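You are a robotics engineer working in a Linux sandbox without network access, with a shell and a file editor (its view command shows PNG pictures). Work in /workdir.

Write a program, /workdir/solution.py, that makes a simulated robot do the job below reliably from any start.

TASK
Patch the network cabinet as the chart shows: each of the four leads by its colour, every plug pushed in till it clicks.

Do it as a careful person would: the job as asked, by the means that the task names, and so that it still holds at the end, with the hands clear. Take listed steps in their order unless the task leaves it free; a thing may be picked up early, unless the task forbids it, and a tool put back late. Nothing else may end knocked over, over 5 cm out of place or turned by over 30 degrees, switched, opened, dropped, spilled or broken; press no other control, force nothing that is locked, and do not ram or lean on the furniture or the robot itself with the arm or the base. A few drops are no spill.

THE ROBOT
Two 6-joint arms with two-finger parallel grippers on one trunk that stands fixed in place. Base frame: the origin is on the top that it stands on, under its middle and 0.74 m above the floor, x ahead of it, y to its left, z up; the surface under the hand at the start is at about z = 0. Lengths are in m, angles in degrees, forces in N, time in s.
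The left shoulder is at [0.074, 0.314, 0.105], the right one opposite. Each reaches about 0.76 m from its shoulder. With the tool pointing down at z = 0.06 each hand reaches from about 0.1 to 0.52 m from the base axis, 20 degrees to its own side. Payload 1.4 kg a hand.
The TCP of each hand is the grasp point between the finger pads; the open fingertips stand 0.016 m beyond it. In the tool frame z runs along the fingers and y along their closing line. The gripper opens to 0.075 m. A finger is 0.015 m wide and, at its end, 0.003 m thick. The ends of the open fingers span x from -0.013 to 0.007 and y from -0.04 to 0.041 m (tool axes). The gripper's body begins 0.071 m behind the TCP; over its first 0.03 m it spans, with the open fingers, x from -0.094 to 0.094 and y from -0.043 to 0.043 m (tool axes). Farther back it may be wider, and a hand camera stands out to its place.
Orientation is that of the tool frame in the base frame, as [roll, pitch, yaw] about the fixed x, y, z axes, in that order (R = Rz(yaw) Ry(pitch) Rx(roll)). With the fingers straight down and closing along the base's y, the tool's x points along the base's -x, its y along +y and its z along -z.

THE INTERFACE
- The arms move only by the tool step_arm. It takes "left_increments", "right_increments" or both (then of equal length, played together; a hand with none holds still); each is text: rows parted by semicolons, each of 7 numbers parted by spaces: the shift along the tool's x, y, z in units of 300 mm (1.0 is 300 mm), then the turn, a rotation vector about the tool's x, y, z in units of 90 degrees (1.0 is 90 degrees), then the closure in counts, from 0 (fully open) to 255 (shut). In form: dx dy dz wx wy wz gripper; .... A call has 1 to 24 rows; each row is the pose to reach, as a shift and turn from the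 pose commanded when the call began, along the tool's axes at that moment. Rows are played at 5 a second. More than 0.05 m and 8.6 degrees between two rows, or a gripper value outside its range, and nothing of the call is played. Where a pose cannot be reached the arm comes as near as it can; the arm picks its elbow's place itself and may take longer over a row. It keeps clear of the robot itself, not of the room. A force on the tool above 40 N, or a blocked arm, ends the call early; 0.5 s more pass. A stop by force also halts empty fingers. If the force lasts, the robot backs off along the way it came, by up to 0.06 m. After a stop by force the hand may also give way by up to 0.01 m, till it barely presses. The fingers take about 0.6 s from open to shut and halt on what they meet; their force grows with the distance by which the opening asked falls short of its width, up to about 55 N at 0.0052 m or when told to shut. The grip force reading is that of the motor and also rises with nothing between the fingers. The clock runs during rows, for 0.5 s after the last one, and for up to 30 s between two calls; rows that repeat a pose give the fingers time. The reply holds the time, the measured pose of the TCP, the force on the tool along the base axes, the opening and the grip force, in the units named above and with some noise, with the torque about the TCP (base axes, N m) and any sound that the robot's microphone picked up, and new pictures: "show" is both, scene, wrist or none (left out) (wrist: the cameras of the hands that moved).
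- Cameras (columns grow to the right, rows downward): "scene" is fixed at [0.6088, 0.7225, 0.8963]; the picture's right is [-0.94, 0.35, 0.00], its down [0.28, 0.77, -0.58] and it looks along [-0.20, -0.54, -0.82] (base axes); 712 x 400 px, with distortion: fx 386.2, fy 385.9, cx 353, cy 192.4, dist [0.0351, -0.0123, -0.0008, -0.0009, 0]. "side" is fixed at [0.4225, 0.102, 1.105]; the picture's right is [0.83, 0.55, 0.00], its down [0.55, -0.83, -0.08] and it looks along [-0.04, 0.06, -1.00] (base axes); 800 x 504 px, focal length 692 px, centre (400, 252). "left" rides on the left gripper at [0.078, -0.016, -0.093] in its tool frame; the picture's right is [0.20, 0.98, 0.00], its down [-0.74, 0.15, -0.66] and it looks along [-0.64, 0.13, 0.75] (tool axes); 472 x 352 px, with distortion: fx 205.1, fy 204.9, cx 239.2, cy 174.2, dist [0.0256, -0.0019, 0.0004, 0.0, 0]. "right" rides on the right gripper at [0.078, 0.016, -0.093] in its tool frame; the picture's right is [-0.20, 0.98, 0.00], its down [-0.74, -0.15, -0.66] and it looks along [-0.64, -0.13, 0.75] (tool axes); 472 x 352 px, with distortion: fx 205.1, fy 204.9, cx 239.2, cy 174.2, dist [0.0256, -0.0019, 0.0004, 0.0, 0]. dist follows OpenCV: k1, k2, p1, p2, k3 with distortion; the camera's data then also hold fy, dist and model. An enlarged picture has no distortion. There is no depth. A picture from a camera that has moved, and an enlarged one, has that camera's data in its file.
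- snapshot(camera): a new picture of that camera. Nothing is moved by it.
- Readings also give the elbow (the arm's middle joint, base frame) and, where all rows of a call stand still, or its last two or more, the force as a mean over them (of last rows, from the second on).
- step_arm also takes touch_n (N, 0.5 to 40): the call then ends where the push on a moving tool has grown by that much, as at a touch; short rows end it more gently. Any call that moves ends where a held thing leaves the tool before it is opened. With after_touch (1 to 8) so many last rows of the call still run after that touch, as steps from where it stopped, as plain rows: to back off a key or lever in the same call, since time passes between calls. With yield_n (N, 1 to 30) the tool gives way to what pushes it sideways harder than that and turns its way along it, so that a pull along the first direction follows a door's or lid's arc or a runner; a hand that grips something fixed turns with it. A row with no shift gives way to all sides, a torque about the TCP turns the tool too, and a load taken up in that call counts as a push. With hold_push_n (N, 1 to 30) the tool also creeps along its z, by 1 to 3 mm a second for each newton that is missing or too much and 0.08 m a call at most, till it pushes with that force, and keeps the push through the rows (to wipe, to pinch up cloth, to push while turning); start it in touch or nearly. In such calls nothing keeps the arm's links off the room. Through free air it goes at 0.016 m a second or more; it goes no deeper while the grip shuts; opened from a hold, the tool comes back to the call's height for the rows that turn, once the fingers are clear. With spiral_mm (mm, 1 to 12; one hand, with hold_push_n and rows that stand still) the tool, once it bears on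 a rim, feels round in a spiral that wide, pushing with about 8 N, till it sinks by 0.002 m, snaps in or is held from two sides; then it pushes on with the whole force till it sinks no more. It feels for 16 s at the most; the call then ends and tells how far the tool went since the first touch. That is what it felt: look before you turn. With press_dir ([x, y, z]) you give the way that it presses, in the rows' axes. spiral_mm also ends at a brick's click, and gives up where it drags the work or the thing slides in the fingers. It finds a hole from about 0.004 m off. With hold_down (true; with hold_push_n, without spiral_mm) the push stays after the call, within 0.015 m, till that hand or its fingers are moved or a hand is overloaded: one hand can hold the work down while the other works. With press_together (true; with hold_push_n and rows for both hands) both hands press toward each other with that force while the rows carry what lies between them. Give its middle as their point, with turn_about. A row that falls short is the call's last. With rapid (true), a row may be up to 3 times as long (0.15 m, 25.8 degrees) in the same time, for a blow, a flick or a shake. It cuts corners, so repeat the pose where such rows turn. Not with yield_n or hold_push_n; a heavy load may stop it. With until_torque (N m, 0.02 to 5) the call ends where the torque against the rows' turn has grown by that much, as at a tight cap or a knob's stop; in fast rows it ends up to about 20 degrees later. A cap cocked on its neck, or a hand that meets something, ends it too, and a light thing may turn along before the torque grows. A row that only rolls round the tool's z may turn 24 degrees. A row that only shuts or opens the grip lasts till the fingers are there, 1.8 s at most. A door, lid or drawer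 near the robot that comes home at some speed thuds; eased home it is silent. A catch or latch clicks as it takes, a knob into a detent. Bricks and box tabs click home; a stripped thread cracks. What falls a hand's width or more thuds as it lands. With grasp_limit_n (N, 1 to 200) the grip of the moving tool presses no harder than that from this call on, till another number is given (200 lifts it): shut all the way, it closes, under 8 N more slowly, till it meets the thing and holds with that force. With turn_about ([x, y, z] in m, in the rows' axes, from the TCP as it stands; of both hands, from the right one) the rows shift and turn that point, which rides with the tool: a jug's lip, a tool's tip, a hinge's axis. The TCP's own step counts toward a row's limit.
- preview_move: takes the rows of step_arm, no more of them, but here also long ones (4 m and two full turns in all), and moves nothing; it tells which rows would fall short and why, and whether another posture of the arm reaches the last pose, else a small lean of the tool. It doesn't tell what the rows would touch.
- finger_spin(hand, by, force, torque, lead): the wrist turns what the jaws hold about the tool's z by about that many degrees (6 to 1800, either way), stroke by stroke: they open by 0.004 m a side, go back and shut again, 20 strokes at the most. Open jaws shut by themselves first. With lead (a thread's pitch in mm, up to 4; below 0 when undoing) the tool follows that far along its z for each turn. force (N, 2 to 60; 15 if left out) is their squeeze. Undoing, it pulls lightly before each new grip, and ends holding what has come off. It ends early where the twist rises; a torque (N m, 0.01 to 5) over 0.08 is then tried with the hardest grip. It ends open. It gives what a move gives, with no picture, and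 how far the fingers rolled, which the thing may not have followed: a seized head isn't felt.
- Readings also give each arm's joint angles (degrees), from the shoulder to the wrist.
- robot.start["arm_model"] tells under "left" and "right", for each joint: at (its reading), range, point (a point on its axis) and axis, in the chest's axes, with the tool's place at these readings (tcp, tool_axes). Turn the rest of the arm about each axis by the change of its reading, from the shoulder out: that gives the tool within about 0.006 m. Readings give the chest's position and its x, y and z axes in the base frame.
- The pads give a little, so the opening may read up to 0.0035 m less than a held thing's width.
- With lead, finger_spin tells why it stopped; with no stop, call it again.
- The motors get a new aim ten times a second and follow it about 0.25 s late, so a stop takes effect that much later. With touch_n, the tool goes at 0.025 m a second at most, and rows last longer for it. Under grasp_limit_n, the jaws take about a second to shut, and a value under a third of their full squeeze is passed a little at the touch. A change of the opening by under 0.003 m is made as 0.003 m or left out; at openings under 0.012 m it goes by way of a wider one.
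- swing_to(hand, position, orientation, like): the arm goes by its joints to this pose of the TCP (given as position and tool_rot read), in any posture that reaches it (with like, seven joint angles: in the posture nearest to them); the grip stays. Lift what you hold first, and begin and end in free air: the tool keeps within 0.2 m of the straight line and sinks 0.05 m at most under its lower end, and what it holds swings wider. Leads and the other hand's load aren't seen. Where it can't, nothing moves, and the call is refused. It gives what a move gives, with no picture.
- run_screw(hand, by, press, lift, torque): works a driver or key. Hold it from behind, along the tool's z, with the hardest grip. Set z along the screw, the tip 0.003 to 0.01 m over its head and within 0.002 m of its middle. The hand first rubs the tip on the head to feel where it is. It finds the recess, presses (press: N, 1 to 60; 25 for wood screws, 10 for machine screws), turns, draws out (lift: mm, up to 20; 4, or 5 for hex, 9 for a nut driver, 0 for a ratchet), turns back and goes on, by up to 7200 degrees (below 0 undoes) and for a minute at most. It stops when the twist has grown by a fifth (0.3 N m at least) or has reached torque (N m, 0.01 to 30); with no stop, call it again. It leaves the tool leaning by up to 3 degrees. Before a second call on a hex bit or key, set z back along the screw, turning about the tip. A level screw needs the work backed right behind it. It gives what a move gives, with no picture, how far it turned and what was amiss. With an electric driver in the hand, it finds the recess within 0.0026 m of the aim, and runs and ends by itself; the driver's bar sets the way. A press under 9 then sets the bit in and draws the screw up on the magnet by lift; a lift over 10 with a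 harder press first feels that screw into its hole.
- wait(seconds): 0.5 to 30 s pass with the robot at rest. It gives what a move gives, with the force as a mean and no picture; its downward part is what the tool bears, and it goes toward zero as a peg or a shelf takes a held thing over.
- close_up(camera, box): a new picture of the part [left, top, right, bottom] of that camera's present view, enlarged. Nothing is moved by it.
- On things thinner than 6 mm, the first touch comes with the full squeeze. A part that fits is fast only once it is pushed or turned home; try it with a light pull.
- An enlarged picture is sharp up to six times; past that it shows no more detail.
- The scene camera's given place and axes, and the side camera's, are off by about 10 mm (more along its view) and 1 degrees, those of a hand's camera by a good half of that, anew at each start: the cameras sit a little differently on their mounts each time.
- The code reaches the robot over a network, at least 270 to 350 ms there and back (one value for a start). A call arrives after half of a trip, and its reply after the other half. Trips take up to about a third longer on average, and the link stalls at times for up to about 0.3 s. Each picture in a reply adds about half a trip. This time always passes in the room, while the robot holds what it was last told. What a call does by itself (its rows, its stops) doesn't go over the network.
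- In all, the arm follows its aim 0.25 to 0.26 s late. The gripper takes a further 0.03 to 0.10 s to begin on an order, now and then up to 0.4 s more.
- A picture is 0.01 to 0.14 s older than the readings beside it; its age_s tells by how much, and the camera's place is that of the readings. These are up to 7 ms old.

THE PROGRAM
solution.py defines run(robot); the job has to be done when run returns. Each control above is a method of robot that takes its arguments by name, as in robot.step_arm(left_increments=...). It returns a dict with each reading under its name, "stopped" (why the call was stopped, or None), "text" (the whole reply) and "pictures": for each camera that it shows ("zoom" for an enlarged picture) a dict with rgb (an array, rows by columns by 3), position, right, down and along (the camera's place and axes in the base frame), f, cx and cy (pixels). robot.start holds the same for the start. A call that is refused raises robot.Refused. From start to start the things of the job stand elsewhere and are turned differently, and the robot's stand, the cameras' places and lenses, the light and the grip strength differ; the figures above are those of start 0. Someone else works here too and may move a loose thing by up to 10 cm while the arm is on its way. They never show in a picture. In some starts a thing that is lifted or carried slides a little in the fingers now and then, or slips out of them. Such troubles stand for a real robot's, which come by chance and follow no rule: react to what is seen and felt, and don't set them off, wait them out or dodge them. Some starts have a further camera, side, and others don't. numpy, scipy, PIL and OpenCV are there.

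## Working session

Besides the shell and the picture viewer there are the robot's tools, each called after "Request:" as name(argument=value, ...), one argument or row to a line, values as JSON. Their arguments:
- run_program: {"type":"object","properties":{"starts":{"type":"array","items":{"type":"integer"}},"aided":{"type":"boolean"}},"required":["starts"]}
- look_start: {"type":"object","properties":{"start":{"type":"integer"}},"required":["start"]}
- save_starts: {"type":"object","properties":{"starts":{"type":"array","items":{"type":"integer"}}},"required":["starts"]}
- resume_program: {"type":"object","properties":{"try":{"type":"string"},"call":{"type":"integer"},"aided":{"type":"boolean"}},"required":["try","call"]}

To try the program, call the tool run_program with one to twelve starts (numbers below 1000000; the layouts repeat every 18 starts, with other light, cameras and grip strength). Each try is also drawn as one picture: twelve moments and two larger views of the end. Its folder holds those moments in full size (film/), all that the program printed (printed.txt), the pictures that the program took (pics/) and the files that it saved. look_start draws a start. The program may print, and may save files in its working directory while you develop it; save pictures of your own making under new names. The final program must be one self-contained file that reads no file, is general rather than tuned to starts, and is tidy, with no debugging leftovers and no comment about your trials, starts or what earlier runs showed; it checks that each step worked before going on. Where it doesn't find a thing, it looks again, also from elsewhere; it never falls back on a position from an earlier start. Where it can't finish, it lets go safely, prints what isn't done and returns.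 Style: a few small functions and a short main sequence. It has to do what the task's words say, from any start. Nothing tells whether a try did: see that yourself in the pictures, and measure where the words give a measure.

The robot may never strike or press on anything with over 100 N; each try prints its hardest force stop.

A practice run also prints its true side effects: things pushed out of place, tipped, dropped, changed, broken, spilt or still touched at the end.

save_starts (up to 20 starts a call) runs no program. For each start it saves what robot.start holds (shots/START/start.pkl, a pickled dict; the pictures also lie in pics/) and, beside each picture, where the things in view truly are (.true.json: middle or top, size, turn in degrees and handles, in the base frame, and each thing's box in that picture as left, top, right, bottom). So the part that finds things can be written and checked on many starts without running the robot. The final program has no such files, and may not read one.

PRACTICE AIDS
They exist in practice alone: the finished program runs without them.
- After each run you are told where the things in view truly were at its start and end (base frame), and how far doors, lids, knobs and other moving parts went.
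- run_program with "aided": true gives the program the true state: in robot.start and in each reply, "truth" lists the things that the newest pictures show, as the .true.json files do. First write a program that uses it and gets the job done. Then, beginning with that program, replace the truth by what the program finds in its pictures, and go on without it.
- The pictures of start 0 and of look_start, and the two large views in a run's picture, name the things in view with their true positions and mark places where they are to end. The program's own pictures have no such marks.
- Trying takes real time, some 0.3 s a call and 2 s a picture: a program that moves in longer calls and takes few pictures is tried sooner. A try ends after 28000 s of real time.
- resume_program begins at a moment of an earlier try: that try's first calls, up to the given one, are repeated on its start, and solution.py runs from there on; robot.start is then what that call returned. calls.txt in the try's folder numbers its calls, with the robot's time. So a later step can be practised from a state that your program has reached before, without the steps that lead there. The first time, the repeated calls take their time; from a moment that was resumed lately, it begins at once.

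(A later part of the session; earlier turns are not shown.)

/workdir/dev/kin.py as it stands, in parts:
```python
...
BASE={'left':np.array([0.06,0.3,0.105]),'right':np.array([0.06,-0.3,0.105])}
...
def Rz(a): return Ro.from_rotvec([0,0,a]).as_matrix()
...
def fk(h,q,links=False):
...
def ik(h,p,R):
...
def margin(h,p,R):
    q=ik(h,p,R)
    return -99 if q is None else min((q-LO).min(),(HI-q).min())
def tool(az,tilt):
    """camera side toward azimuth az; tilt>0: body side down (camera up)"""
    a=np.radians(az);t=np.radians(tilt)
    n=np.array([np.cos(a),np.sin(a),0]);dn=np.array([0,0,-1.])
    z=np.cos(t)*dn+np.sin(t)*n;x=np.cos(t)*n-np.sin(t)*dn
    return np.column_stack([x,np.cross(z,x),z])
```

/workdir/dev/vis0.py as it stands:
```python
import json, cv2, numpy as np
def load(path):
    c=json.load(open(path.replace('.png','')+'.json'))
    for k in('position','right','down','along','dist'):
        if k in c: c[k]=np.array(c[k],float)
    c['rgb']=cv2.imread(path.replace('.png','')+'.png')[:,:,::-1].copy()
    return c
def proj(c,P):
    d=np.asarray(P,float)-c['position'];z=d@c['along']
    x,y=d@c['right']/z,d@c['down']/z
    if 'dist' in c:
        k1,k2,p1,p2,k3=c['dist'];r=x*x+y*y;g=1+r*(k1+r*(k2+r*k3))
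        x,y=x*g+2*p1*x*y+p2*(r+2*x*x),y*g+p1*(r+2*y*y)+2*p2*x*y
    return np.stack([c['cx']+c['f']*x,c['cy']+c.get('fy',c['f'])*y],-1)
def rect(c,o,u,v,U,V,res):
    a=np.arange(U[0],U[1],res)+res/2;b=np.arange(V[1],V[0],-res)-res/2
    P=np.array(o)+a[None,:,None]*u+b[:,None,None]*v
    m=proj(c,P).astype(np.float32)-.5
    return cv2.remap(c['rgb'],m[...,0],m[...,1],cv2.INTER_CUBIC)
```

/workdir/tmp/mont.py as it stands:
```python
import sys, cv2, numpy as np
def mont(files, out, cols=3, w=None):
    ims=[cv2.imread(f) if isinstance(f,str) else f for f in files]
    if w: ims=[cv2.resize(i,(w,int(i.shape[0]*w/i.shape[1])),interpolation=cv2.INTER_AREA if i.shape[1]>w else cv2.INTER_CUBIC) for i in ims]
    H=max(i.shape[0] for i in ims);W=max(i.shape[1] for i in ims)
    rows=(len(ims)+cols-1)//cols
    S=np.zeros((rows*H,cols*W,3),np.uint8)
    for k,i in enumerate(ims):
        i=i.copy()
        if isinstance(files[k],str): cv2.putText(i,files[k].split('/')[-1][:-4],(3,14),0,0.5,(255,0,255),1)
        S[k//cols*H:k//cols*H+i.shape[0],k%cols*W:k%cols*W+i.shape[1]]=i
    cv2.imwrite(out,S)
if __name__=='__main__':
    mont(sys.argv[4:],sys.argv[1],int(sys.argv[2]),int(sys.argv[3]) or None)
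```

View /workdir/tmp/m.png

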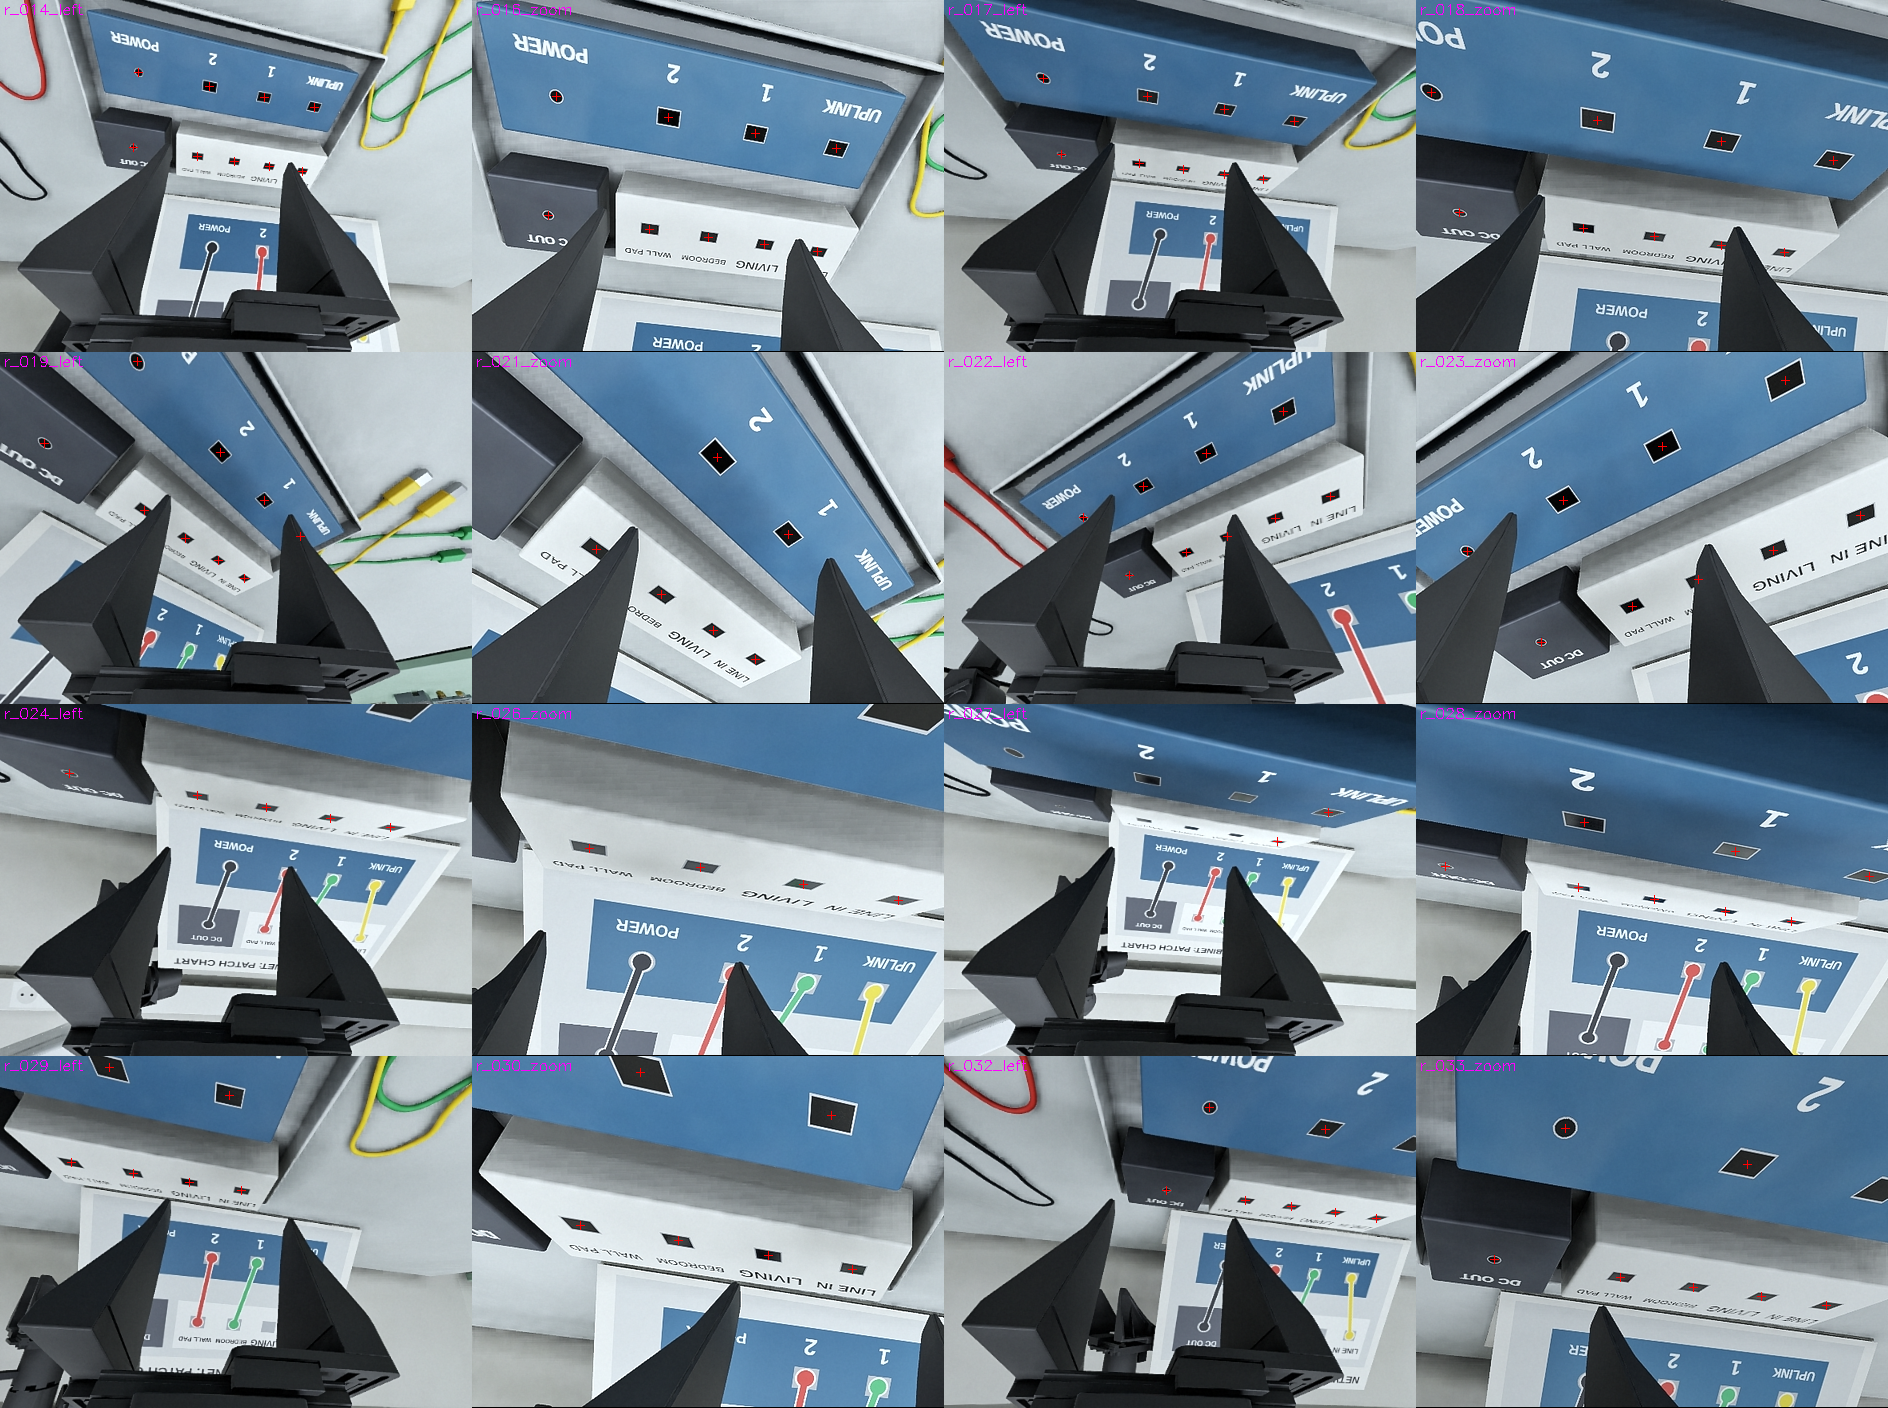

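```bash
cd /workdir; cat > tmp/cal3.py <<'E'
import sys,glob,pickle; sys.path.insert(0,'dev')
from vis0 import *; from kin import *
from scipy.optimize import least_squares
np.set_printoptions(suppress=True,precision=2,linewidth=200)
S=np.array([[-90,-40],[-35,-40],[20,-40],[85,-40],[-111,45.5],[-65,45.5],[-19,45.5],[27,45.5],[101,45.5]])*1e-3
C=Rz(np.radians(-135));O=np.array([.308,.108,.042])
def rot(v): return Ro.from_rotvec(v).as_matrix()
def moved(c,x):
    d=dict(c);R=rot(x[3:]);d['position']=c['position']+x[:3]
    for k in('right','down','along'): d[k]=R@c[k]
    return d
obs=pickle.load(open('tmp/obs.pkl','rb'))
bad={'014_left':[4],'016_zoom':[4],'017_left':[5],'018_zoom':[5],'019_left':[0,7],'021_zoom':[7],'022_left':[3,6],'023_zoom':[3,6],'027_left':[0,4],'030_zoom':[0],'028_zoom':[0]}
O2=[]
for f,c,I,P,x in obs:
    k=[j for j,i in enumerate(I) if i not in bad.get(f,[])]
    O2.append((f,c,[I[j] for j in k],P[k] if k else np.zeros((0,2)),x))
def res(x,full=False):
    s=S.copy();s[[1,2,4,5,6,7,8]]+=x[:14].reshape(7,2)
    W=O+s@C[:,:2].T;out=[]
    for n,(f,c,I,P,_) in enumerate(O2):
        y=x[20+n//2*6:26+n//2*6];c=moved(c,y)
        if 'left' in f: c['cx']+=x[14]*100;c['cy']+=x[15]*100;c['f']*=1+x[16];c['fy']*=1+x[16]
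        else: c['f']*=1+x[17]
        out.append((proj(c,W[I])-P).ravel())
    return out if full else np.r_[np.concatenate(out)/.1,x[20:]/.05,x[14:20]/.01]
x=np.r_[np.zeros(20),np.concatenate([o[4] for o in O2[1::2]])]
r=least_squares(res,x,x_scale=.01,loss='soft_l1');x=r.x
print((S[[1,2,4,5,6,7,8]]+x[:14].reshape(7,2))*1e3,x[14:16]*100,x[16:18]*100)
for o,e in zip(O2,res(x,True)): print(o[0],e)
print(x[20:].reshape(-1,6)*[1e3,1e3,1e3,57.3,57.3,57.3])
pickle.dump(O2,open('tmp/obs2.pkl','wb'))
E
python3 tmp/cal3.py
```

```text
[[ -35.1   -39.99]
 [  19.89  -40.03]
 [-111.76   45.04]
 [ -65.89   45.02]
 [ -19.97   45.02]
 [  26.     45.06]
 [ 100.11   45.22]] [ 0.14 -0.04] [-0.1   0.21]
014_left [-0.09 -0.36 -0.29 -0.2  -0.14  0.06 -0.11  0.37  0.02 -0.19  0.04 -0.03  0.13  0.06  0.23  0.34]
016_zoom [ 0.15  0.06  0.1   0.04  0.06 -0.05  0.08 -0.04 -0.08  0.12 -0.09 -0.01 -0.07 -0.04 -0.05 -0.04]
017_left [ 0.12  0.1   0.1   0.04 -0.09 -0.05 -0.36 -0.21  0.07 -0.11 -0.06 -0.11 -0.05 -0.24 -0.08 -0.31]
018_zoom [-0.03 -0.08 -0.04 -0.    0.04  0.01  0.18  0.16 -0.01  0.08 -0.05  0.02  0.02  0.07  0.03  0.07]
019_left [ 0.11 -0.02  0.17 -0.04  0.07 -0.24 -0.04 -0.13  0.08 -0.11  0.09 -0.1   0.02  0.02]
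021_zoom [-0.2   0.02 -0.67  0.14  0.13  0.01 -0.01  0.06 -0.16  0.13]
022_left [-0.28 -0.23 -0.09  0.23  0.17  0.46  0.36 -0.29  0.34 -0.12  0.57  0.18  0.87  0.27]
023_zoom [ 0.1   0.02  0.05 -0.04 -0.1  -0.12 -0.18  0.21 -0.1   0.06 -0.02 -0.07 -0.05 -0.06]
024_left [-0.19  0.03  0.08  0.    0.16 -0.    0.2  -0.02  0.02 -0.22]
026_zoom [ 0.07 -0.08 -0.04 -0.02 -0.04  0.05 -0.19  0.15]
027_left []
028_zoom [-0.01 -0.    0.    0.    0.01  0.   -0.03  0.01  0.04 -0.01  0.01 -0.   -0.02  0.  ]
029_left [-0.72  0.12 -1.14  0.23 -0.27  0.87 -0.47  0.82 -0.44  0.85 -0.53  0.9 ]
030_zoom [ 0.17 -1.75  1.03 -0.1   0.57 -0.12  0.31 -0.12  0.01 -0.03]
032_left [ 0.14  0.26  0.73  0.03 -0.86  0.06 -0.72  0.07 -0.26 -0.03 -0.01  0.01  0.18 -0.09]
033_zoom [-0.06 -0.13 -0.13  0.    0.02  0.02  0.11 -0.02  0.16 -0.05  0.1  -0.02 -0.15  0.07]
[[ 4.62  4.92 -3.21  1.96 -0.15 -0.98]
 [ 4.67  5.79 -3.59  2.43 -0.19 -0.83]
 [-0.8   6.95 -5.15  1.69  0.11 -1.47]
 [ 7.75  2.28 -2.18  2.04 -0.82 -0.88]
 [ 4.27  5.93 -8.1   1.82 -0.96 -0.21]
 [ 5.35  5.49 -5.31  2.41 -0.15 -0.17]
 [ 4.5   3.75 -3.61  2.09  0.23 -0.67]
 [ 5.94  6.92 -6.25  2.72 -0.7  -0.49]]
```

```bash
cd /workdir; cat > tmp/cal4.py <<'E'
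import sys,glob,pickle; sys.path.insert(0,'dev')
from vis0 import *; from kin import *
from scipy.optimize import least_squares
np.set_printoptions(suppress=True,precision=2,linewidth=200)
S=np.array([[-90,-40],[-35,-40],[20,-40],[85,-40],[-112,45],[-66,45],[-20,45],[26,45],[100,45]])*1e-3
C=Rz(np.radians(-135));O=np.array([.308,.108,.042])
def rot(v): return Ro.from_rotvec(v).as_matrix()
def frame(c): return c['position'],np.column_stack([c['right'],c['down'],c['along']])
def placed(c,p,R): return dict(c,position=p,right=R[:,0],down=R[:,1],along=R[:,2])
obs=pickle.load(open('tmp/obs2.pkl','rb'))[1::2]
L=pickle.load(open('runs/003_start13/log.pkl','rb'))
full=pickle.load(open('tmp/obs2.pkl','rb'))[0::2]
for o,(f,c,I,P,_),(_,cf,_,_,_) in zip(L,obs,full):
    p=np.array(o['left_position']);R=Ro.from_euler('xyz',o['left_tool_rot'],degrees=True).as_matrix()
    q=np.delete(o['left_joint angles'],2)
    pc,Rc=frame(cf);pz,Rz_=frame(c)
    print(f,R.T@(pc-p)*1e3,np.degrees(Ro.from_matrix(R.T@Rc).as_rotvec()),(pz-pc)*1e3,np.degrees(Ro.from_matrix(Rc.T@Rz_).as_rotvec()),ik('left',p,R)-q)
E
python3 tmp/cal4.py; cat runs/003_start13/pics/016_zoom.json
```

```text
016_zoom [ 77.59 -16.73 -94.21] [-34.36 -27.88  74.72] [-0.1  0.4  0.6] [-0.02 -0.16  0.14] [-0.06  0.07 -0.09  0.03 -0.01 -0.06]
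018_zoom [ 77.99 -16.69 -94.23] [-34.29 -27.93  74.7 ] [ 0.1 -0.2 -0.1] [-0.02 -0.01  0.02] [-0.05 -0.01 -0.01 -0.   -0.01  0.03]
021_zoom [ 77.69 -16.8  -93.98] [-34.41 -27.85  74.69] [0.1 0.1 1.2] [0.08 0.01 0.03] [-0.02 -0.04  0.05 -0.03 -0.05 -0.03]
023_zoom [ 77.43 -16.85 -94.17] [-34.3  -27.91  74.68] [-0.1  0.1  0.1] [ 0.03  0.01 -0.  ] [-0.1  -0.05  0.02  0.01 -0.02 -0.09]
026_zoom [ 77.81 -16.74 -93.97] [-34.33 -27.83  74.71] [0. 0. 0.] [ 0.01 -0.    0.02] [-0.08 -0.03  0.05 -0.01 -0.09 -0.09]
028_zoom [ 77.76 -16.44 -94.24] [-34.27 -27.91  74.72] [-0.2  0.1  0.2] [-0.05  0.01  0.  ] [ 0.03 -0.05  0.   -0.02  0.07  0.01]
030_zoom [ 77.74 -16.79 -94.1 ] [-34.31 -27.92  74.73] [ 0.7 -0.5  0.3] [-0.05 -0.03  0.03] [-0.01  0.05 -0.03  0.05  0.    0.06]
033_zoom [ 77.85 -16.58 -94.28] [-34.27 -27.95  74.71] [-0.3 -0.5  0. ] [ 0.01 -0.02 -0.01] [ 0.09 -0.01 -0.08  0.09  0.13  0.09]
{"position": [0.2204, 0.1726, 0.2553], "right": [0.546, 0.8378, -0.0014], "down": [0.6318, -0.4107, 0.6574], "along": [0.5501, -0.3599, -0.7536], "f": 330.2, "cx": 244.3, "cy": 257.9, "age_s": 0.112}
```

```bash
cd /workdir; cat > tmp/cal4.py <<'E'
import sys,glob,pickle; sys.path.insert(0,'dev')
from vis0 import *; from kin import *
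from scipy.optimize import least_squares
np.set_printoptions(suppress=True,precision=2,linewidth=200)
S=np.array([[-90,-40],[-35,-40],[20,-40],[85,-40],[-112,45],[-66,45],[-20,45],[26,45],[100,45]])*1e-3
C=Rz(np.radians(-135));O=np.array([.308,.108,.042])
def rot(v): return Ro.from_rotvec(v).as_matrix()
def frame(c): return c['position'],Ro.from_matrix(np.column_stack([c['right'],c['down'],c['along']])).as_matrix()
def placed(c,p,R): return dict(c,position=p,right=R[:,0],down=R[:,1],along=R[:,2])
obs=pickle.load(open('tmp/obs2.pkl','rb'))[1::2]
Mp=np.array([77.75,-16.7,-94.15])*1e-3;MR=rot(np.radians([-34.32,-27.9,74.71]))
Q=[]
for f,c,I,P,_ in obs:
    p,R=frame(c);R=R@MR.T;Q.append(ik('left',p-R@Mp,R))
def cam(c,q,x,e):
    p,R,K=fk('left',q,True);rad=Rz(np.radians(-q[0]))[:,0]
    com=K[3]+.07*R[:,2]
    tau=np.array([0,(.9*(com-K[0])+.8*(K[2]-K[0])+1.2*(K[1]-K[0]))@rad,(.9*(com-K[1])+.8*(K[2]-K[1]))@rad,.9*(com-K[2])@rad,0,0])*9.8
    p,R=fk('left',q+x[:6]+tau*np.r_[0,x[15:18],0,0]+e)
    return placed(c,p+R@(Mp+x[6:9]*1e-3),R@rot(np.radians(x[9:12]))@MR)
def res(x,sig,full=False):
    W=O+[x[12]*1e-3,x[13]*1e-3,0]+S@(Rz(np.radians(x[14]))@C)[:,:2].T
    out=[(proj(cam(c,q,x,x[18+6*n:24+6*n]),W[I])-P).ravel() for n,((f,c,I,P,_),q) in enumerate(zip(obs,Q))]
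    return out if full else np.r_[np.concatenate(out)/.1,x[:6]/2,x[6:9]/5,x[9:12]/.6,x[12:15]/.5,x[15:18]/sig[0],x[18:]/sig[1]]
for sig in((1e-4,1e-3),(1,1e-3),(1,.2)):
    r=least_squares(res,np.zeros(18+48),args=(sig,),loss='soft_l1');x=r.x
    print(sig,r.cost,x[:6],x[6:9],x[9:12],x[12:15],x[15:18]);print(x[18:].reshape(-1,6))
    print([round(float(np.abs(e).max()),2) for e in res(x,sig,True)])
print(np.array(Q))
E
python3 tmp/cal4.py
```

```text
(0.0001, 0.001) 691.9764242537773 [ 0.48 -0.74  1.4  -0.24  0.67 -0.64] [1.31 2.65 0.91] [-0.97  0.89 -0.02] [-6.5   0.5   0.22] [ 0. -0.  0.]
[[ 0.    0.   -0.   -0.   -0.    0.  ]
 [-0.    0.   -0.   -0.    0.   -0.  ]
 [-0.   -0.   -0.   -0.    0.    0.  ]
 [-0.    0.   -0.   -0.    0.    0.  ]
 [ 0.   -0.   -0.   -0.   -0.   -0.  ]
 [ 0.   -0.   -0.04 -0.   -0.    0.  ]
 [ 0.    0.    0.    0.   -0.    0.  ]
 [-0.    0.    0.    0.    0.   -0.  ]]
[1.53, 0.89, 0.68, 2.84, 1.76, 2.52, 1.4, 2.58]
(1, 0.001) 512.5704584560999 [ 0.29 -1.68  1.37 -0.03  0.62 -0.77] [1.86 3.1  5.5 ] [-0.76  0.73 -0.02] [-5.51  0.47  0.26] [ 0.12 -0.09  1.14]
[[ 0. -0. -0. -0. -0.  0.]
 [-0.  0. -0. -0.  0. -0.]
 [-0. -0.  0.  0.  0. -0.]
 [-0.  0.  0.  0.  0.  0.]
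 [ 0.  0. -0. -0. -0. -0.]
 [ 0. -0. -0.  0. -0. -0.]
 [-0. -0. -0. -0.  0.  0.]
 [-0.  0.  0.  0.  0. -0.]]
[1.27, 1.72, 0.69, 1.81, 2.38, 2.21, 1.21, 3.04]
(1, 0.2) 15.221705916102557 [ 0.52  0.68 -0.9   0.05  1.62 -0.94] [0.88 4.71 2.05] [-0.13  0.57 -0.03] [-0.21  0.18 -0.06] [-0.04  0.24 -0.05]
[[ 0.01 -0.    0.01 -0.02  0.    0.42]
 [ 0.05 -0.03 -0.03  0.07  0.12  0.01]
 [ 0.08 -0.03 -0.06  0.02 -0.04  0.19]
 [-0.27  0.08  0.01 -0.1   0.1   0.26]
 [ 0.09  0.03  0.01 -0.01 -0.04 -0.4 ]
 [ 0.13 -0.02  0.03 -0.16 -0.03 -0.32]
 [-0.   -0.18 -0.14  0.15 -0.25  0.04]
 [-0.24  0.15  0.18  0.05  0.09 -0.39]]
[0.03, 0.08, 0.02, 0.06, 0.05, 0.04, 0.08, 0.05]
[[ 37.89  12.74  82.08  85.06  89.9   -6.92]
 [ 36.56  -5.83 115.73  50.56  87.26  -7.88]
 [ 32.87  11.12  97.87  70.8   90.11  27.49]
 [ 42.95   9.98  99.68  70.66  89.98 -41.62]
 [ 35.85 -14.86 135.13  10.69  82.7   -6.17]
 [ 32.55 -32.95 145.59  17.68  80.69  -7.64]
 [ 17.08  -0.14 112.29  40.65  76.21 -24.42]
 [ 57.47  -7.4  118.9   38.89  95.69  10.53]]
```

```bash
cd /workdir; python3 tmp/mont.py tmp/m.png 2 900 runs/003_start13/pics/0{02,03,10,13,07}_zoom.png runs/003_start13/pics/006_left.png
```

```text
(no output)
```

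View /workdir/tmp/m.png

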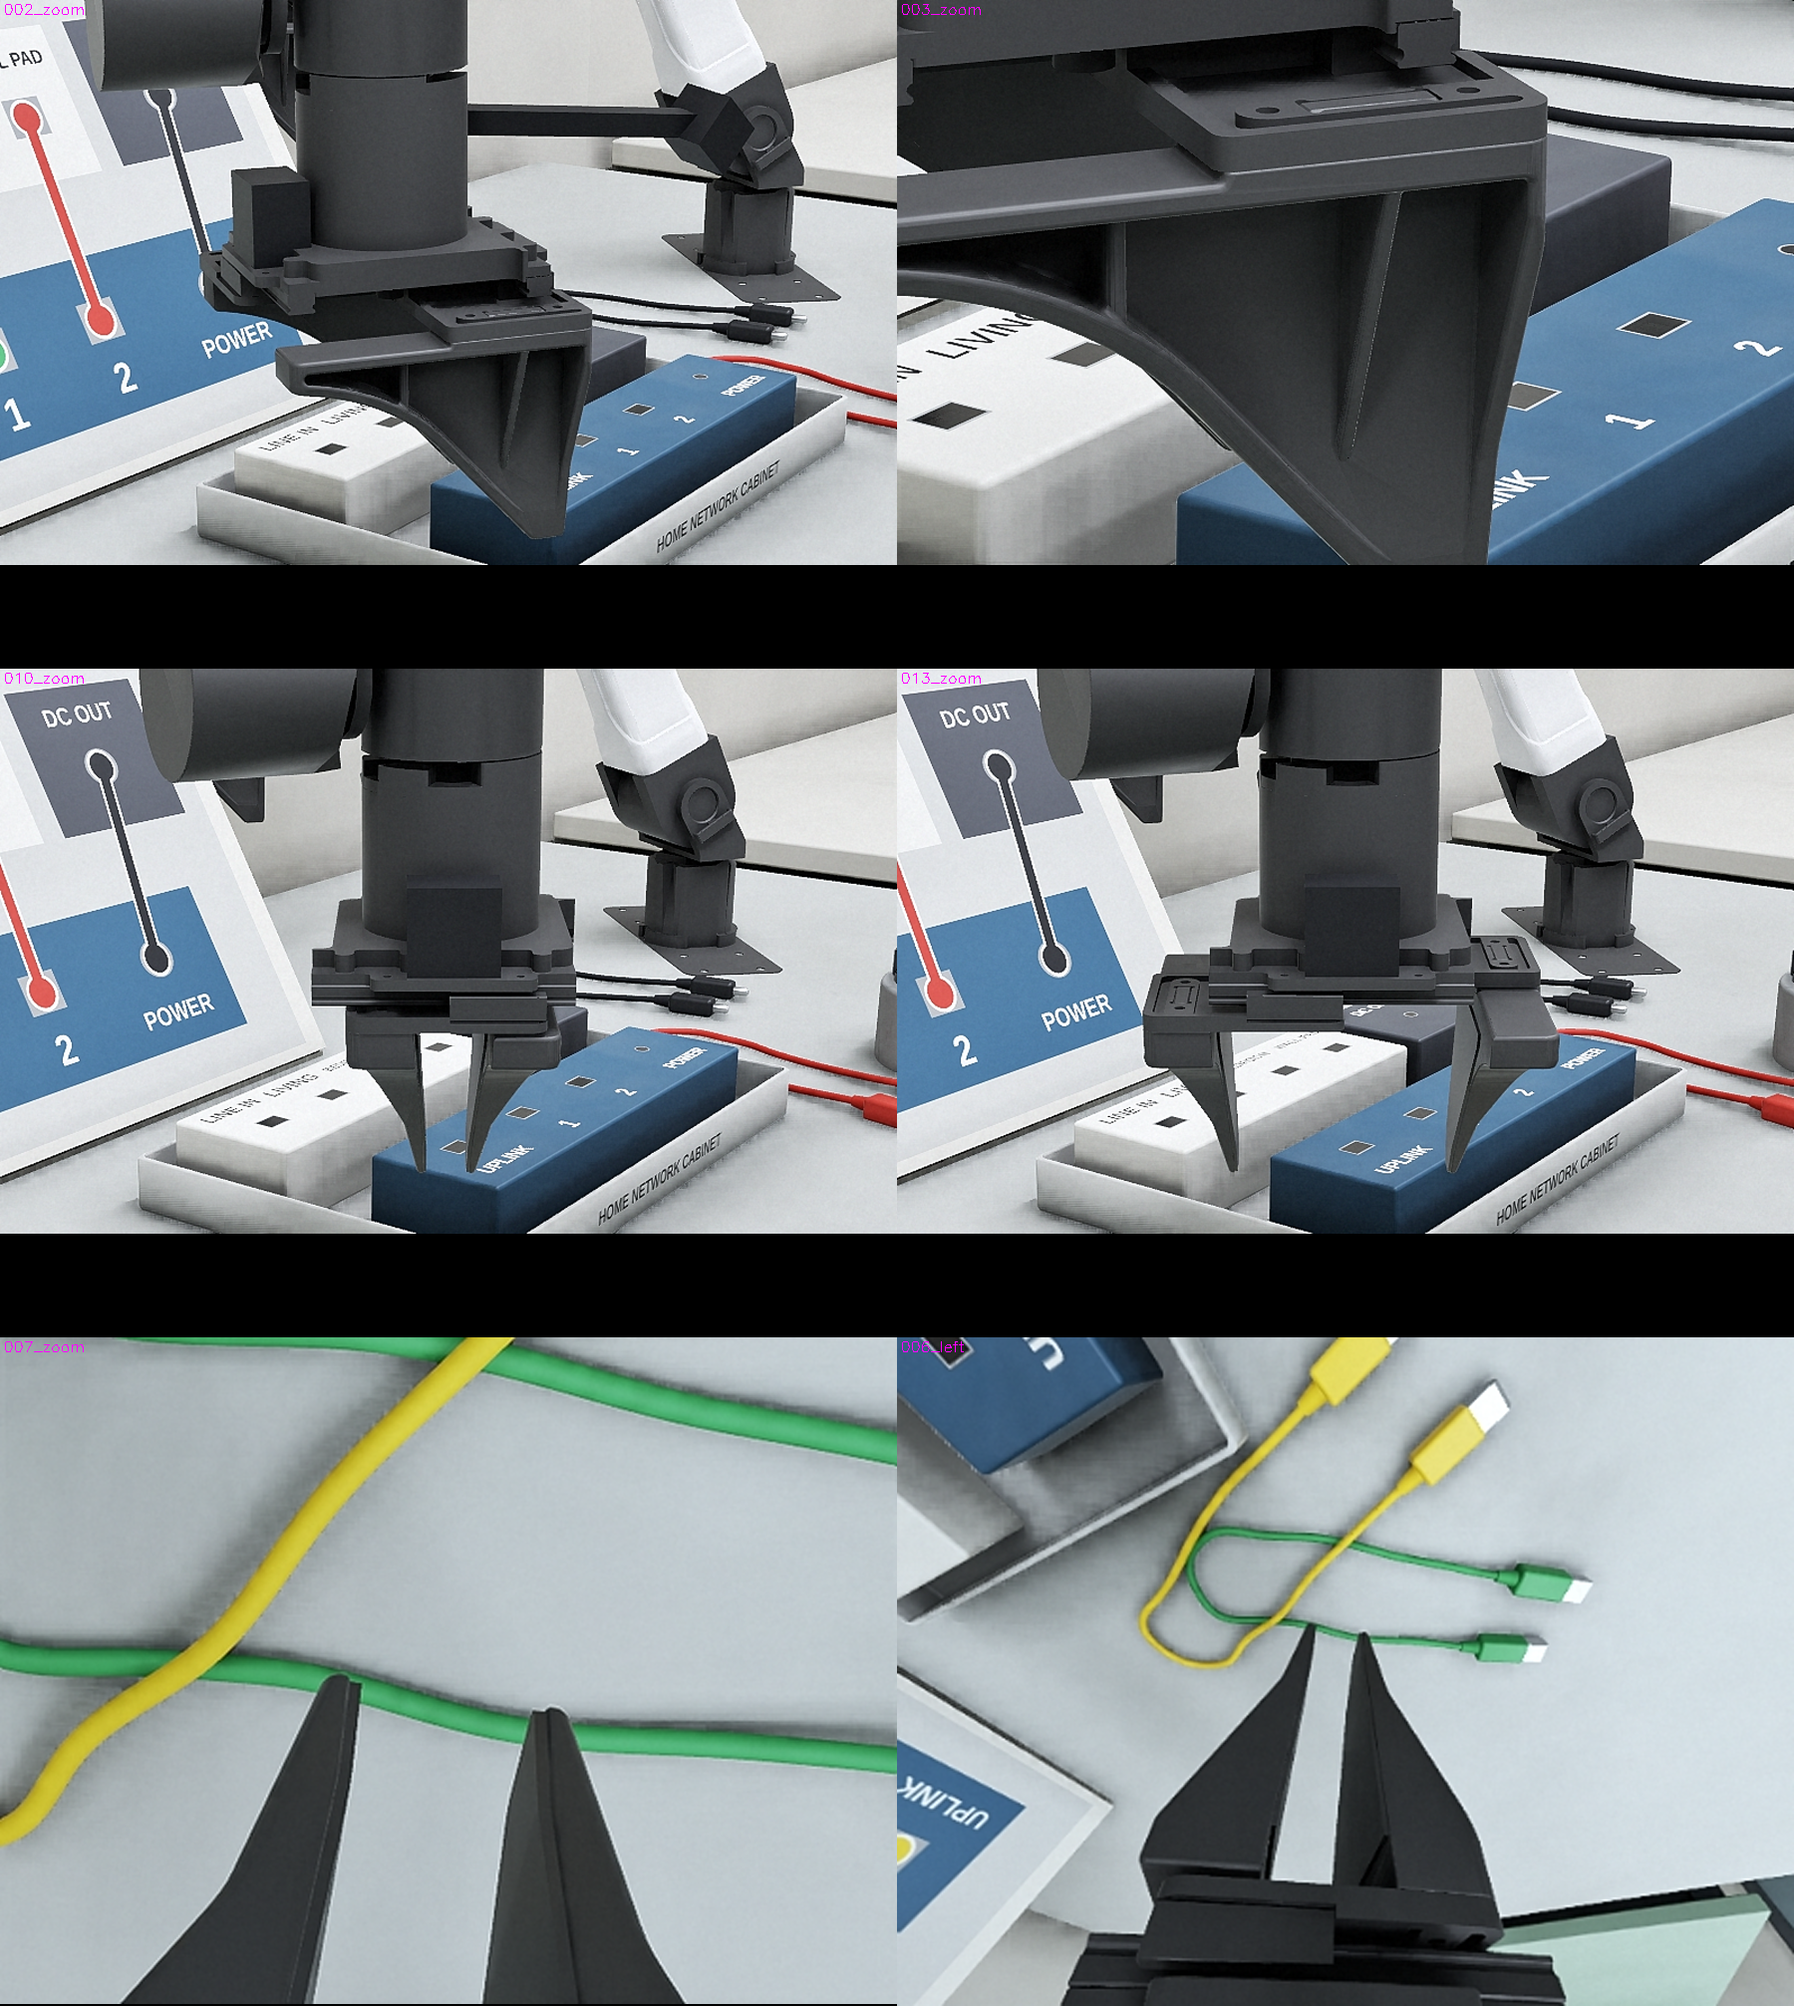

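```bash
cd /workdir; cat > dev/truth.py <<'E'
import json,glob,numpy as np
def things(s):
    T={}
    for f in glob.glob(f'/workdir/shots/{s}/pics/*.true.json'):
        for t in json.load(open(f))['things']: T[(t['name'],tuple(t['centre']))]=t
    return list(T.values())
MAIN={s:'left' if s in(0,2,3,8,13) else 'right' for s in range(18)}
E
cat > tmp/f2.py <<'E'
import sys; sys.path.insert(0,'dev')
from kin import *; from truth import *
np.set_printoptions(suppress=True,precision=0,linewidth=200)
for s in range(18):
    T=things(s);h=MAIN[s];cab=[t for t in T if t['name']=='network cabinet'][0]
    O=np.array(cab['centre'])*[1,1,0];C=Rz(np.radians(cab['yaw']))
    S=np.array([[-90,-40],[-35,-40],[20,-40],[85,-40],[-112,45],[-20,45],[26,45],[100,45]])*1e-3
    b=[]
    for x in S:
        p=O+C[:,:2]@x+[0,0,.085]
        b.append(min([k for k in range(0,60,3) if margin(h,p-.0105*tool(cab['yaw']-90,-k)[:,2],tool(cab['yaw']-90,-k))>4] or [99]))
    print(s,h,'base',(C.T@(BASE[h]-O)*1e3)[:2],'minbeta',b)
    line=''
    for t in sorted([t for t in T if t['name'].endswith('plug')],key=lambda t:t['name']):
        p=np.array(t['centre']);az=t['yaw']-90
        ok=[k for k in range(-45,26,5) if margin(h,p-.0105*tool(az,k)[:,2],tool(az,k))>3 and margin(h,p+[0,0,.03]-.0105*tool(az,k)[:,2],tool(az,k))>3]
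        q=C.T@(p-O)*1e3
        line+='  %s(%d,%d)r%d a%d %s'%(t['name'][0],q[0],q[1],np.hypot(*(p-BASE[h])[:2])*1e3,(az-cab['yaw']+90+180)%360-180,(ok[0],ok[-1]) if ok else None)
    print(line)
E
python3 tmp/f2.py
```

```text
0 left base [ 131. -339.] minbeta [0, 0, 0, 0, 9, 3, 0, 0]
  b(324,47)r432 a27 (-45, 5)  b(364,67)r468 a27 (-45, -5)  g(-392,-157)r554 a2 None  g(-348,-155)r513 a2 (-45, -20)  r(206,-140)r211 a3 (-45, 25)  r(250,-138)r233 a3 (-45, 25)  y(-284,-143)r458 a-14 (-45, 10)  y(-241,-154)r415 a-14 (-45, 25)
1 right base [ -56. -192.] minbeta [0, 0, 0, 0, 0, 0, 0, 0]
  b(217,-131)r279 a16 (-40, 25)  b(259,-119)r323 a16 (-40, 25)  g(-361,-183)r306 a40 (-45, 25)  g(-327,-155)r274 a40 (-45, 25)  r(220,12)r343 a8 (-45, 25)  r(264,19)r383 a8 (-45, 25)  y(-237,-115)r197 a31 (-45, 25)  y(-199,-93)r174 a31 (-45, 25)
2 left base [  40. -370.] minbeta [0, 0, 0, 0, 6, 3, 3, 3]
  b(298,-154)r335 a-13 (-45, 20)  b(341,-164)r364 a-13 (-45, 15)  g(-319,-89)r456 a-11 (-45, 0)  g(-276,-97)r417 a-11 (-45, 10)  r(196,-116)r297 a1 (-45, 25)  r(240,-116)r323 a1 (-45, 20)  y(-248,74)r530 a-10 (-45, -20)  y(-205,66)r501 a-10 (-45, -15)
3 left base [ 163. -317.] minbeta [0, 0, 0, 0, 9, 0, 0, 0]
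  b(335,62)r417 a-19 (-45, 0)  b(377,48)r423 a-19 (-45, 0)  g(-262,-17)r520 a-25 None  g(-222,-36)r477 a-25 (-45, 0)  r(257,-74)r260 a13 (-45, 25)  r(299,-65)r286 a13 (-45, 25)  y(-224,-118)r436 a-14 (-45, 20)  y(-182,-130)r393 a-14 (-45, 25)
4 right base [ 168. -186.] minbeta [0, 0, 0, 0, 0, 0, 0, 0]
  b(281,-70)r161 a46 (-30, 25)  b(312,-39)r205 a46 (-35, 25)  g(-359,-59)r542 a-9 None  g(-316,-65)r499 a-9 None  r(256,56)r258 a20 (-45, 25)  r(297,71)r288 a20 (-45, 25)  y(-229,-136)r401 a-3 (-45, 25)  y(-185,-139)r356 a-3 (-45, 25)
5 right base [ -62. -400.] minbeta [0, 0, 0, 0, 9, 9, 9, 12]
  b(223,-141)r385 a16 (-45, 20)  b(265,-129)r425 a16 (-45, 15)  g(-321,-181)r339 a53 (-45, 15)  g(-293,-145)r344 a53 (-45, 15)  r(205,56)r529 a7 (-45, -20)  r(249,61)r557 a7 (-45, -30)  y(-140,-236)r181 a27 (-45, 25)
6 right base [-137. -254.] minbeta [0, 0, 0, 0, 0, 0, 0, 0]
  b(316,-120)r473 a1 (-45, 0)  b(360,-120)r515 a1 (-45, -30)  g(-349,35)r358 a11 (-45, 15)  g(-306,42)r340 a11 (-45, 15)  r(198,-40)r398 a30 (-45, 25)  r(236,-18)r441 a30 (-45, 25)  y(-227,57)r323 a26 (-45, 15)  y(-187,76)r333 a26 (-45, 15)
7 right base [ -78. -356.] minbeta [0, 0, 0, 0, 3, 3, 3, 6]
  b(303,72)r574 a-37 (-45, -30)  b(337,46)r578 a-37 (-45, -30)  g(-396,-66)r430 a-3 (-45, 5)  g(-352,-68)r397 a-3 (-45, 10)  r(79,-179)r237 a27 (-45, 25)  r(118,-159)r278 a27 (-45, 25)  y(-236,-46)r347 a12 (-45, 15)  y(-192,-37)r338 a12 (-45, 15)
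8 left base [ 125. -337.] minbeta [0, 0, 0, 0, 9, 3, 0, 0]
  b(260,-183)r204 a-14 (-45, 25)  b(303,-194)r228 a-14 (-45, 25)  g(-379,-123)r548 a16 (-45, -30)  g(-337,-111)r514 a16 (-45, -15)  r(198,-109)r239 a-1 (-45, 25)  r(243,-109)r256 a-1 (-45, 25)  y(-253,3)r509 a-19 (-45, -20)  y(-211,-10)r469 a-19 (-45, 0)
9 right base [  64. -412.] minbeta [0, 0, 0, 0, 15, 9, 9, 9]
  b(302,-54)r429 a22 (-45, 5)  b(343,-38)r465 a22 (-45, 0)  g(-282,-186)r413 a17 (-45, 5)  g(-240,-174)r385 a16 (-45, 10)  r(198,-164)r281 a13 (-45, 25)  r(240,-154)r311 a13 (-45, 25)  y(-80,-263)r207 a16 (-45, 25)  y(-39,-250)r191 a16 (-45, 25)
10 right base [  34. -346.] minbeta [0, 0, 0, 0, 3, 0, 0, 0]
  b(331,33)r482 a13 (-45, -10)  b(374,43)r517 a13 (-45, -20)  g(-281,-160)r366 a30 (-45, 10)  g(-244,-138)r346 a30 (-45, 15)  r(182,135)r504 a13 (-45, -15)  r(225,145)r528 a13 (-45, -20)  y(-132,-287)r176 a39 (-45, 25)  y(-97,-260)r157 a39 (-45, 25)
11 right base [ -68. -283.] minbeta [0, 0, 0, 0, 0, 0, 0, 0]
  b(328,-69)r450 a4 (-45, 5)  b(372,-66)r490 a4 (-45, -10)  g(-241,-162)r211 a44 (-45, 25)  g(-210,-132)r206 a44 (-45, 25)  r(254,-18)r417 a18 (-45, 15)  r(297,-4)r459 a18 (-45, 5)  y(-284,50)r397 a-1 (-45, 10)  y(-240,49)r374 a-1 (-45, 10)
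12 right base [-132. -320.] minbeta [0, 0, 0, 0, 0, 0, 0, 6]
  b(269,-44)r486 a3 (-45, -10)  b(313,-42)r524 a3 (-45, -25)  g(-274,-80)r278 a-13 (-45, 25)  g(-231,-90)r250 a-13 (-45, 25)  r(212,37)r496 a39 (-35, -25)  r(246,64)r539 a39 None  y(-243,73)r408 a11 (-45, 5)  y(-200,82)r407 a11 (-45, 5)
13 left base [  40. -311.] minbeta [0, 0, 0, 0, 0, 0, 0, 0]
  b(290,27)r421 a8 (-45, 5)  b(333,33)r453 a8 (-45, 0)  g(-304,-170)r372 a-29 (-40, 25)  g(-270,-196)r330 a-35 (-25, 25)  r(169,-145)r210 a-13 (-45, 25)  r(212,-155)r232 a-13 (-45, 25)  y(-185,-168)r266 a19 (-45, 25)  y(-143,-144)r247 a14 (-45, 25)
14 right base [  84. -334.] minbeta [0, 0, 0, 0, 6, 0, 0, 0]
  b(296,-20)r379 a34 (-45, 25)  b(333,3)r420 a34 (-45, 20)  g(-364,-103)r504 a33 (-45, -15)  g(-327,-79)r483 a33 (-45, -10)  r(259,38)r412 a53 (-45, 25)  r(286,73)r455 a53 (-45, 15)  y(-223,-157)r354 a10 (-45, 20)  y(-180,-149)r322 a10 (-45, 25)
15 right base [ -50. -268.] minbeta [0, 0, 0, 0, 0, 0, 0, 0]
  b(310,39)r474 a-36 (-45, -5)  b(346,14)r487 a-36 (-45, -10)  g(-318,-53)r343 a-23 (-45, 25)  g(-277,-70)r301 a-23 (-45, 25)  r(170,-224)r224 a10 (-40, 25)  r(213,-216)r269 a10 (-40, 25)  y(-207,-190)r174 a25 (-45, 25)  y(-167,-172)r151 a25 (-45, 25)
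16 right base [ -54. -400.] minbeta [0, 0, 0, 0, 9, 9, 9, 12]
  b(207,-149)r362 a5 (-45, 20)  b(251,-144)r398 a5 (-45, 15)  g(-348,-40)r464 a-10 (-45, -5)  g(-305,-48)r432 a-10 (-45, 5)  r(262,-50)r471 a28 (-45, 0)  r(299,-26)r513 a30 (-45, -25)  y(-255,-200)r283 a26 (-45, 25)  y(-215,-181)r271 a26 (-45, 25)
17 right base [  17. -196.] minbeta [0, 0, 0, 0, 0, 0, 0, 0]
  b(291,-19)r326 a23 (-45, 25)  b(332,-2)r370 a23 (-45, 25)  g(-390,-99)r418 a29 (-45, 5)  g(-352,-78)r387 a29 (-45, 10)  r(212,-95)r220 a-18 (-45, 25)  r(253,-109)r252 a-18 (-45, 25)  y(-276,-83)r314 a-13 (-45, 25)  y(-234,-93)r271 a-13 (-45, 25)
```

```bash
cd /workdir; cat > tmp/f3.py <<'E'
import sys,pickle; sys.path.insert(0,'dev')
from kin import *; from truth import *
import cv2
np.set_printoptions(suppress=True,precision=0,linewidth=200)
ims=[]
for s in range(18):
    T=things(s);h=MAIN[s];cab=[t for t in T if t['name']=='network cabinet'][0];ch=[t for t in T if t['name']=='patch chart'][0]
    st=pickle.load(open(f'shots/{s}/start.pkl','rb'))
    d=np.array(cab['centre'])-BASE[h]
    print(s,h,'az',round(np.degrees(np.arctan2(d[1],d[0]))),'r',round(np.hypot(d[0],d[1]),2),'vdir',cab['yaw']+90,'chart',ch['centre'][:2],ch['yaw']+90,[np.delete(st[k+'_joint angles'],2) for k in('left','right')])
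    im=np.full((300,320,3),255,np.uint8);f=lambda p:(int(160-p[1]*220),int(260-p[0]*220))
    for t in T:
        if 'size' in t and 'plug' not in t['name']:
            R=Rz(np.radians(t['yaw']));P=[f(t['centre']+R@(np.array([a,b,0])*t['size'])/2) for a,b in((1,1),(1,-1),(-1,-1),(-1,1))]
            cv2.polylines(im,[np.array(P)],True,(0,0,0))
        if 'plug' in t['name']: cv2.circle(im,f(t['centre']),3,{'y':(0,200,220),'g':(0,160,0),'r':(0,0,255),'b':(0,0,0)}[t['name'][0]],-1)
    for k in BASE:
        cv2.circle(im,f(BASE[k]),10,(255,0,0));p=np.array(st[k+'_position']);cv2.line(im,f(BASE[k]),f(p),(255,0,0));cv2.putText(im,'%d'%(p[2]*1e3),f(p),0,.35,(255,0,0))
    cv2.circle(im,f([0,0]),10,(99,99,99));cv2.putText(im,str(s),(3,15),0,.5,(0,0,255));ims.append(im)
cv2.imwrite('tmp/m.png',np.vstack([np.hstack(ims[i:i+6]) for i in(0,6,12)]))
E
python3 tmp/f3.py
```

```text
0 left az -28 r 0.36 vdir -49.0 chart [0.591, -0.086] -47.0 [array([-46.,   4.,  99.,  77.,  90., -46.]), array([ 0.,  4., 99., 77., 90., -0.])]
1 right az -25 r 0.2 vdir -9.0 chart [0.499, -0.332] -8.0 [array([ 0., 25., 72., 83., 90.,  0.]), array([ 0., 25., 73., 83., 90.,  1.])]
2 left az -23 r 0.37 vdir -29.0 chart [0.648, -0.027] -55.0 [array([ 0., 24., 78., 77., 90.,  0.]), array([ 0., 25., 73., 82., 90.,  1.])]
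3 left az -18 r 0.36 vdir -45.0 chart [0.699, 0.007] -51.0 [array([ 0., 25., 73., 82., 90.,  0.]), array([ 0., 25., 73., 82., 90., -0.])]
4 right az 19 r 0.25 vdir -23.0 chart [0.59, -0.179] -3.0 [array([ 0., 25., 72., 82., 90.,  0.]), array([ 0., 25., 73., 82., 90.,  0.])]
5 right az 20 r 0.4 vdir 29.0 chart [0.684, -0.021] 44.0 [array([ 0., 25., 72., 83., 90.,  0.]), array([ 0., 25., 73., 82., 90.,  0.])]
6 right az 18 r 0.29 vdir 46.0 chart [0.496, 0.024] 35.0 [array([  0., -21., 111.,  61.,  90.,   1.]), array([ 0., 25., 73., 82., 90.,  0.])]
7 right az 31 r 0.36 vdir 43.0 chart [0.587, 0.089] 53.0 [array([ 0., 25., 74., 80., 90., -0.]), array([ 0., 25., 73., 83., 90.,  0.])]
8 left az -19 r 0.36 vdir -39.0 chart [0.67, 0.078] -51.0 [array([ 0., 24., 75., 80., 90.,  0.]), array([12., 24., 73., 82., 90., 12.])]
9 right az 29 r 0.42 vdir 20.0 chart [0.616, 0.088] 47.0 [array([ 0.,  4., 99., 77., 90.,  0.]), array([ 0., 25., 73., 82., 90.,  0.])]
10 right az 26 r 0.35 vdir 20.0 chart [0.629, 0.029] 44.0 [array([ 0.,  4., 99., 77., 90.,  1.]), array([ 0., 25., 73., 83., 90.,  1.])]
11 right az 22 r 0.29 vdir 36.0 chart [0.596, 0.0] 40.0 [array([ 0.,  4., 97., 79., 90.,  1.]), array([-52.,   3., 100.,  77.,  90., -51.])]
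12 right az 20 r 0.35 vdir 42.0 chart [0.572, 0.086] 32.0 [array([ 0.,  4., 99., 77., 90.,  0.]), array([-47.,   4.,  99.,  77.,  90., -47.])]
13 left az -38 r 0.31 vdir -45.0 chart [0.577, 0.011] -46.0 [array([ 0., 25., 74., 82., 90.,  1.]), array([12., 24., 73., 82., 90., 12.])]
14 right az 33 r 0.34 vdir 19.0 chart [0.642, 0.043] 37.0 [array([ 0., 25., 76., 80., 90.,  0.]), array([ 0., 25., 73., 82., 90.,  0.])]
15 right az -15 r 0.27 vdir -4.0 chart [0.595, -0.314] 4.0 [array([ 0., 25., 73., 82., 90.,  0.]), array([ 0., 25., 73., 82., 90.,  0.])]
16 right az 26 r 0.4 vdir 34.0 chart [0.623, 0.073] 48.0 [array([ 0., 25., 73., 82., 90.,  0.]), array([ 0., 25., 73., 82., 90.,  0.])]
17 right az 8 r 0.2 vdir 3.0 chart [0.55, -0.153] 4.0 [array([ 0., 25., 72., 83., 90.,  0.]), array([ 0., 25., 73., 82., 90.,  0.])]
```

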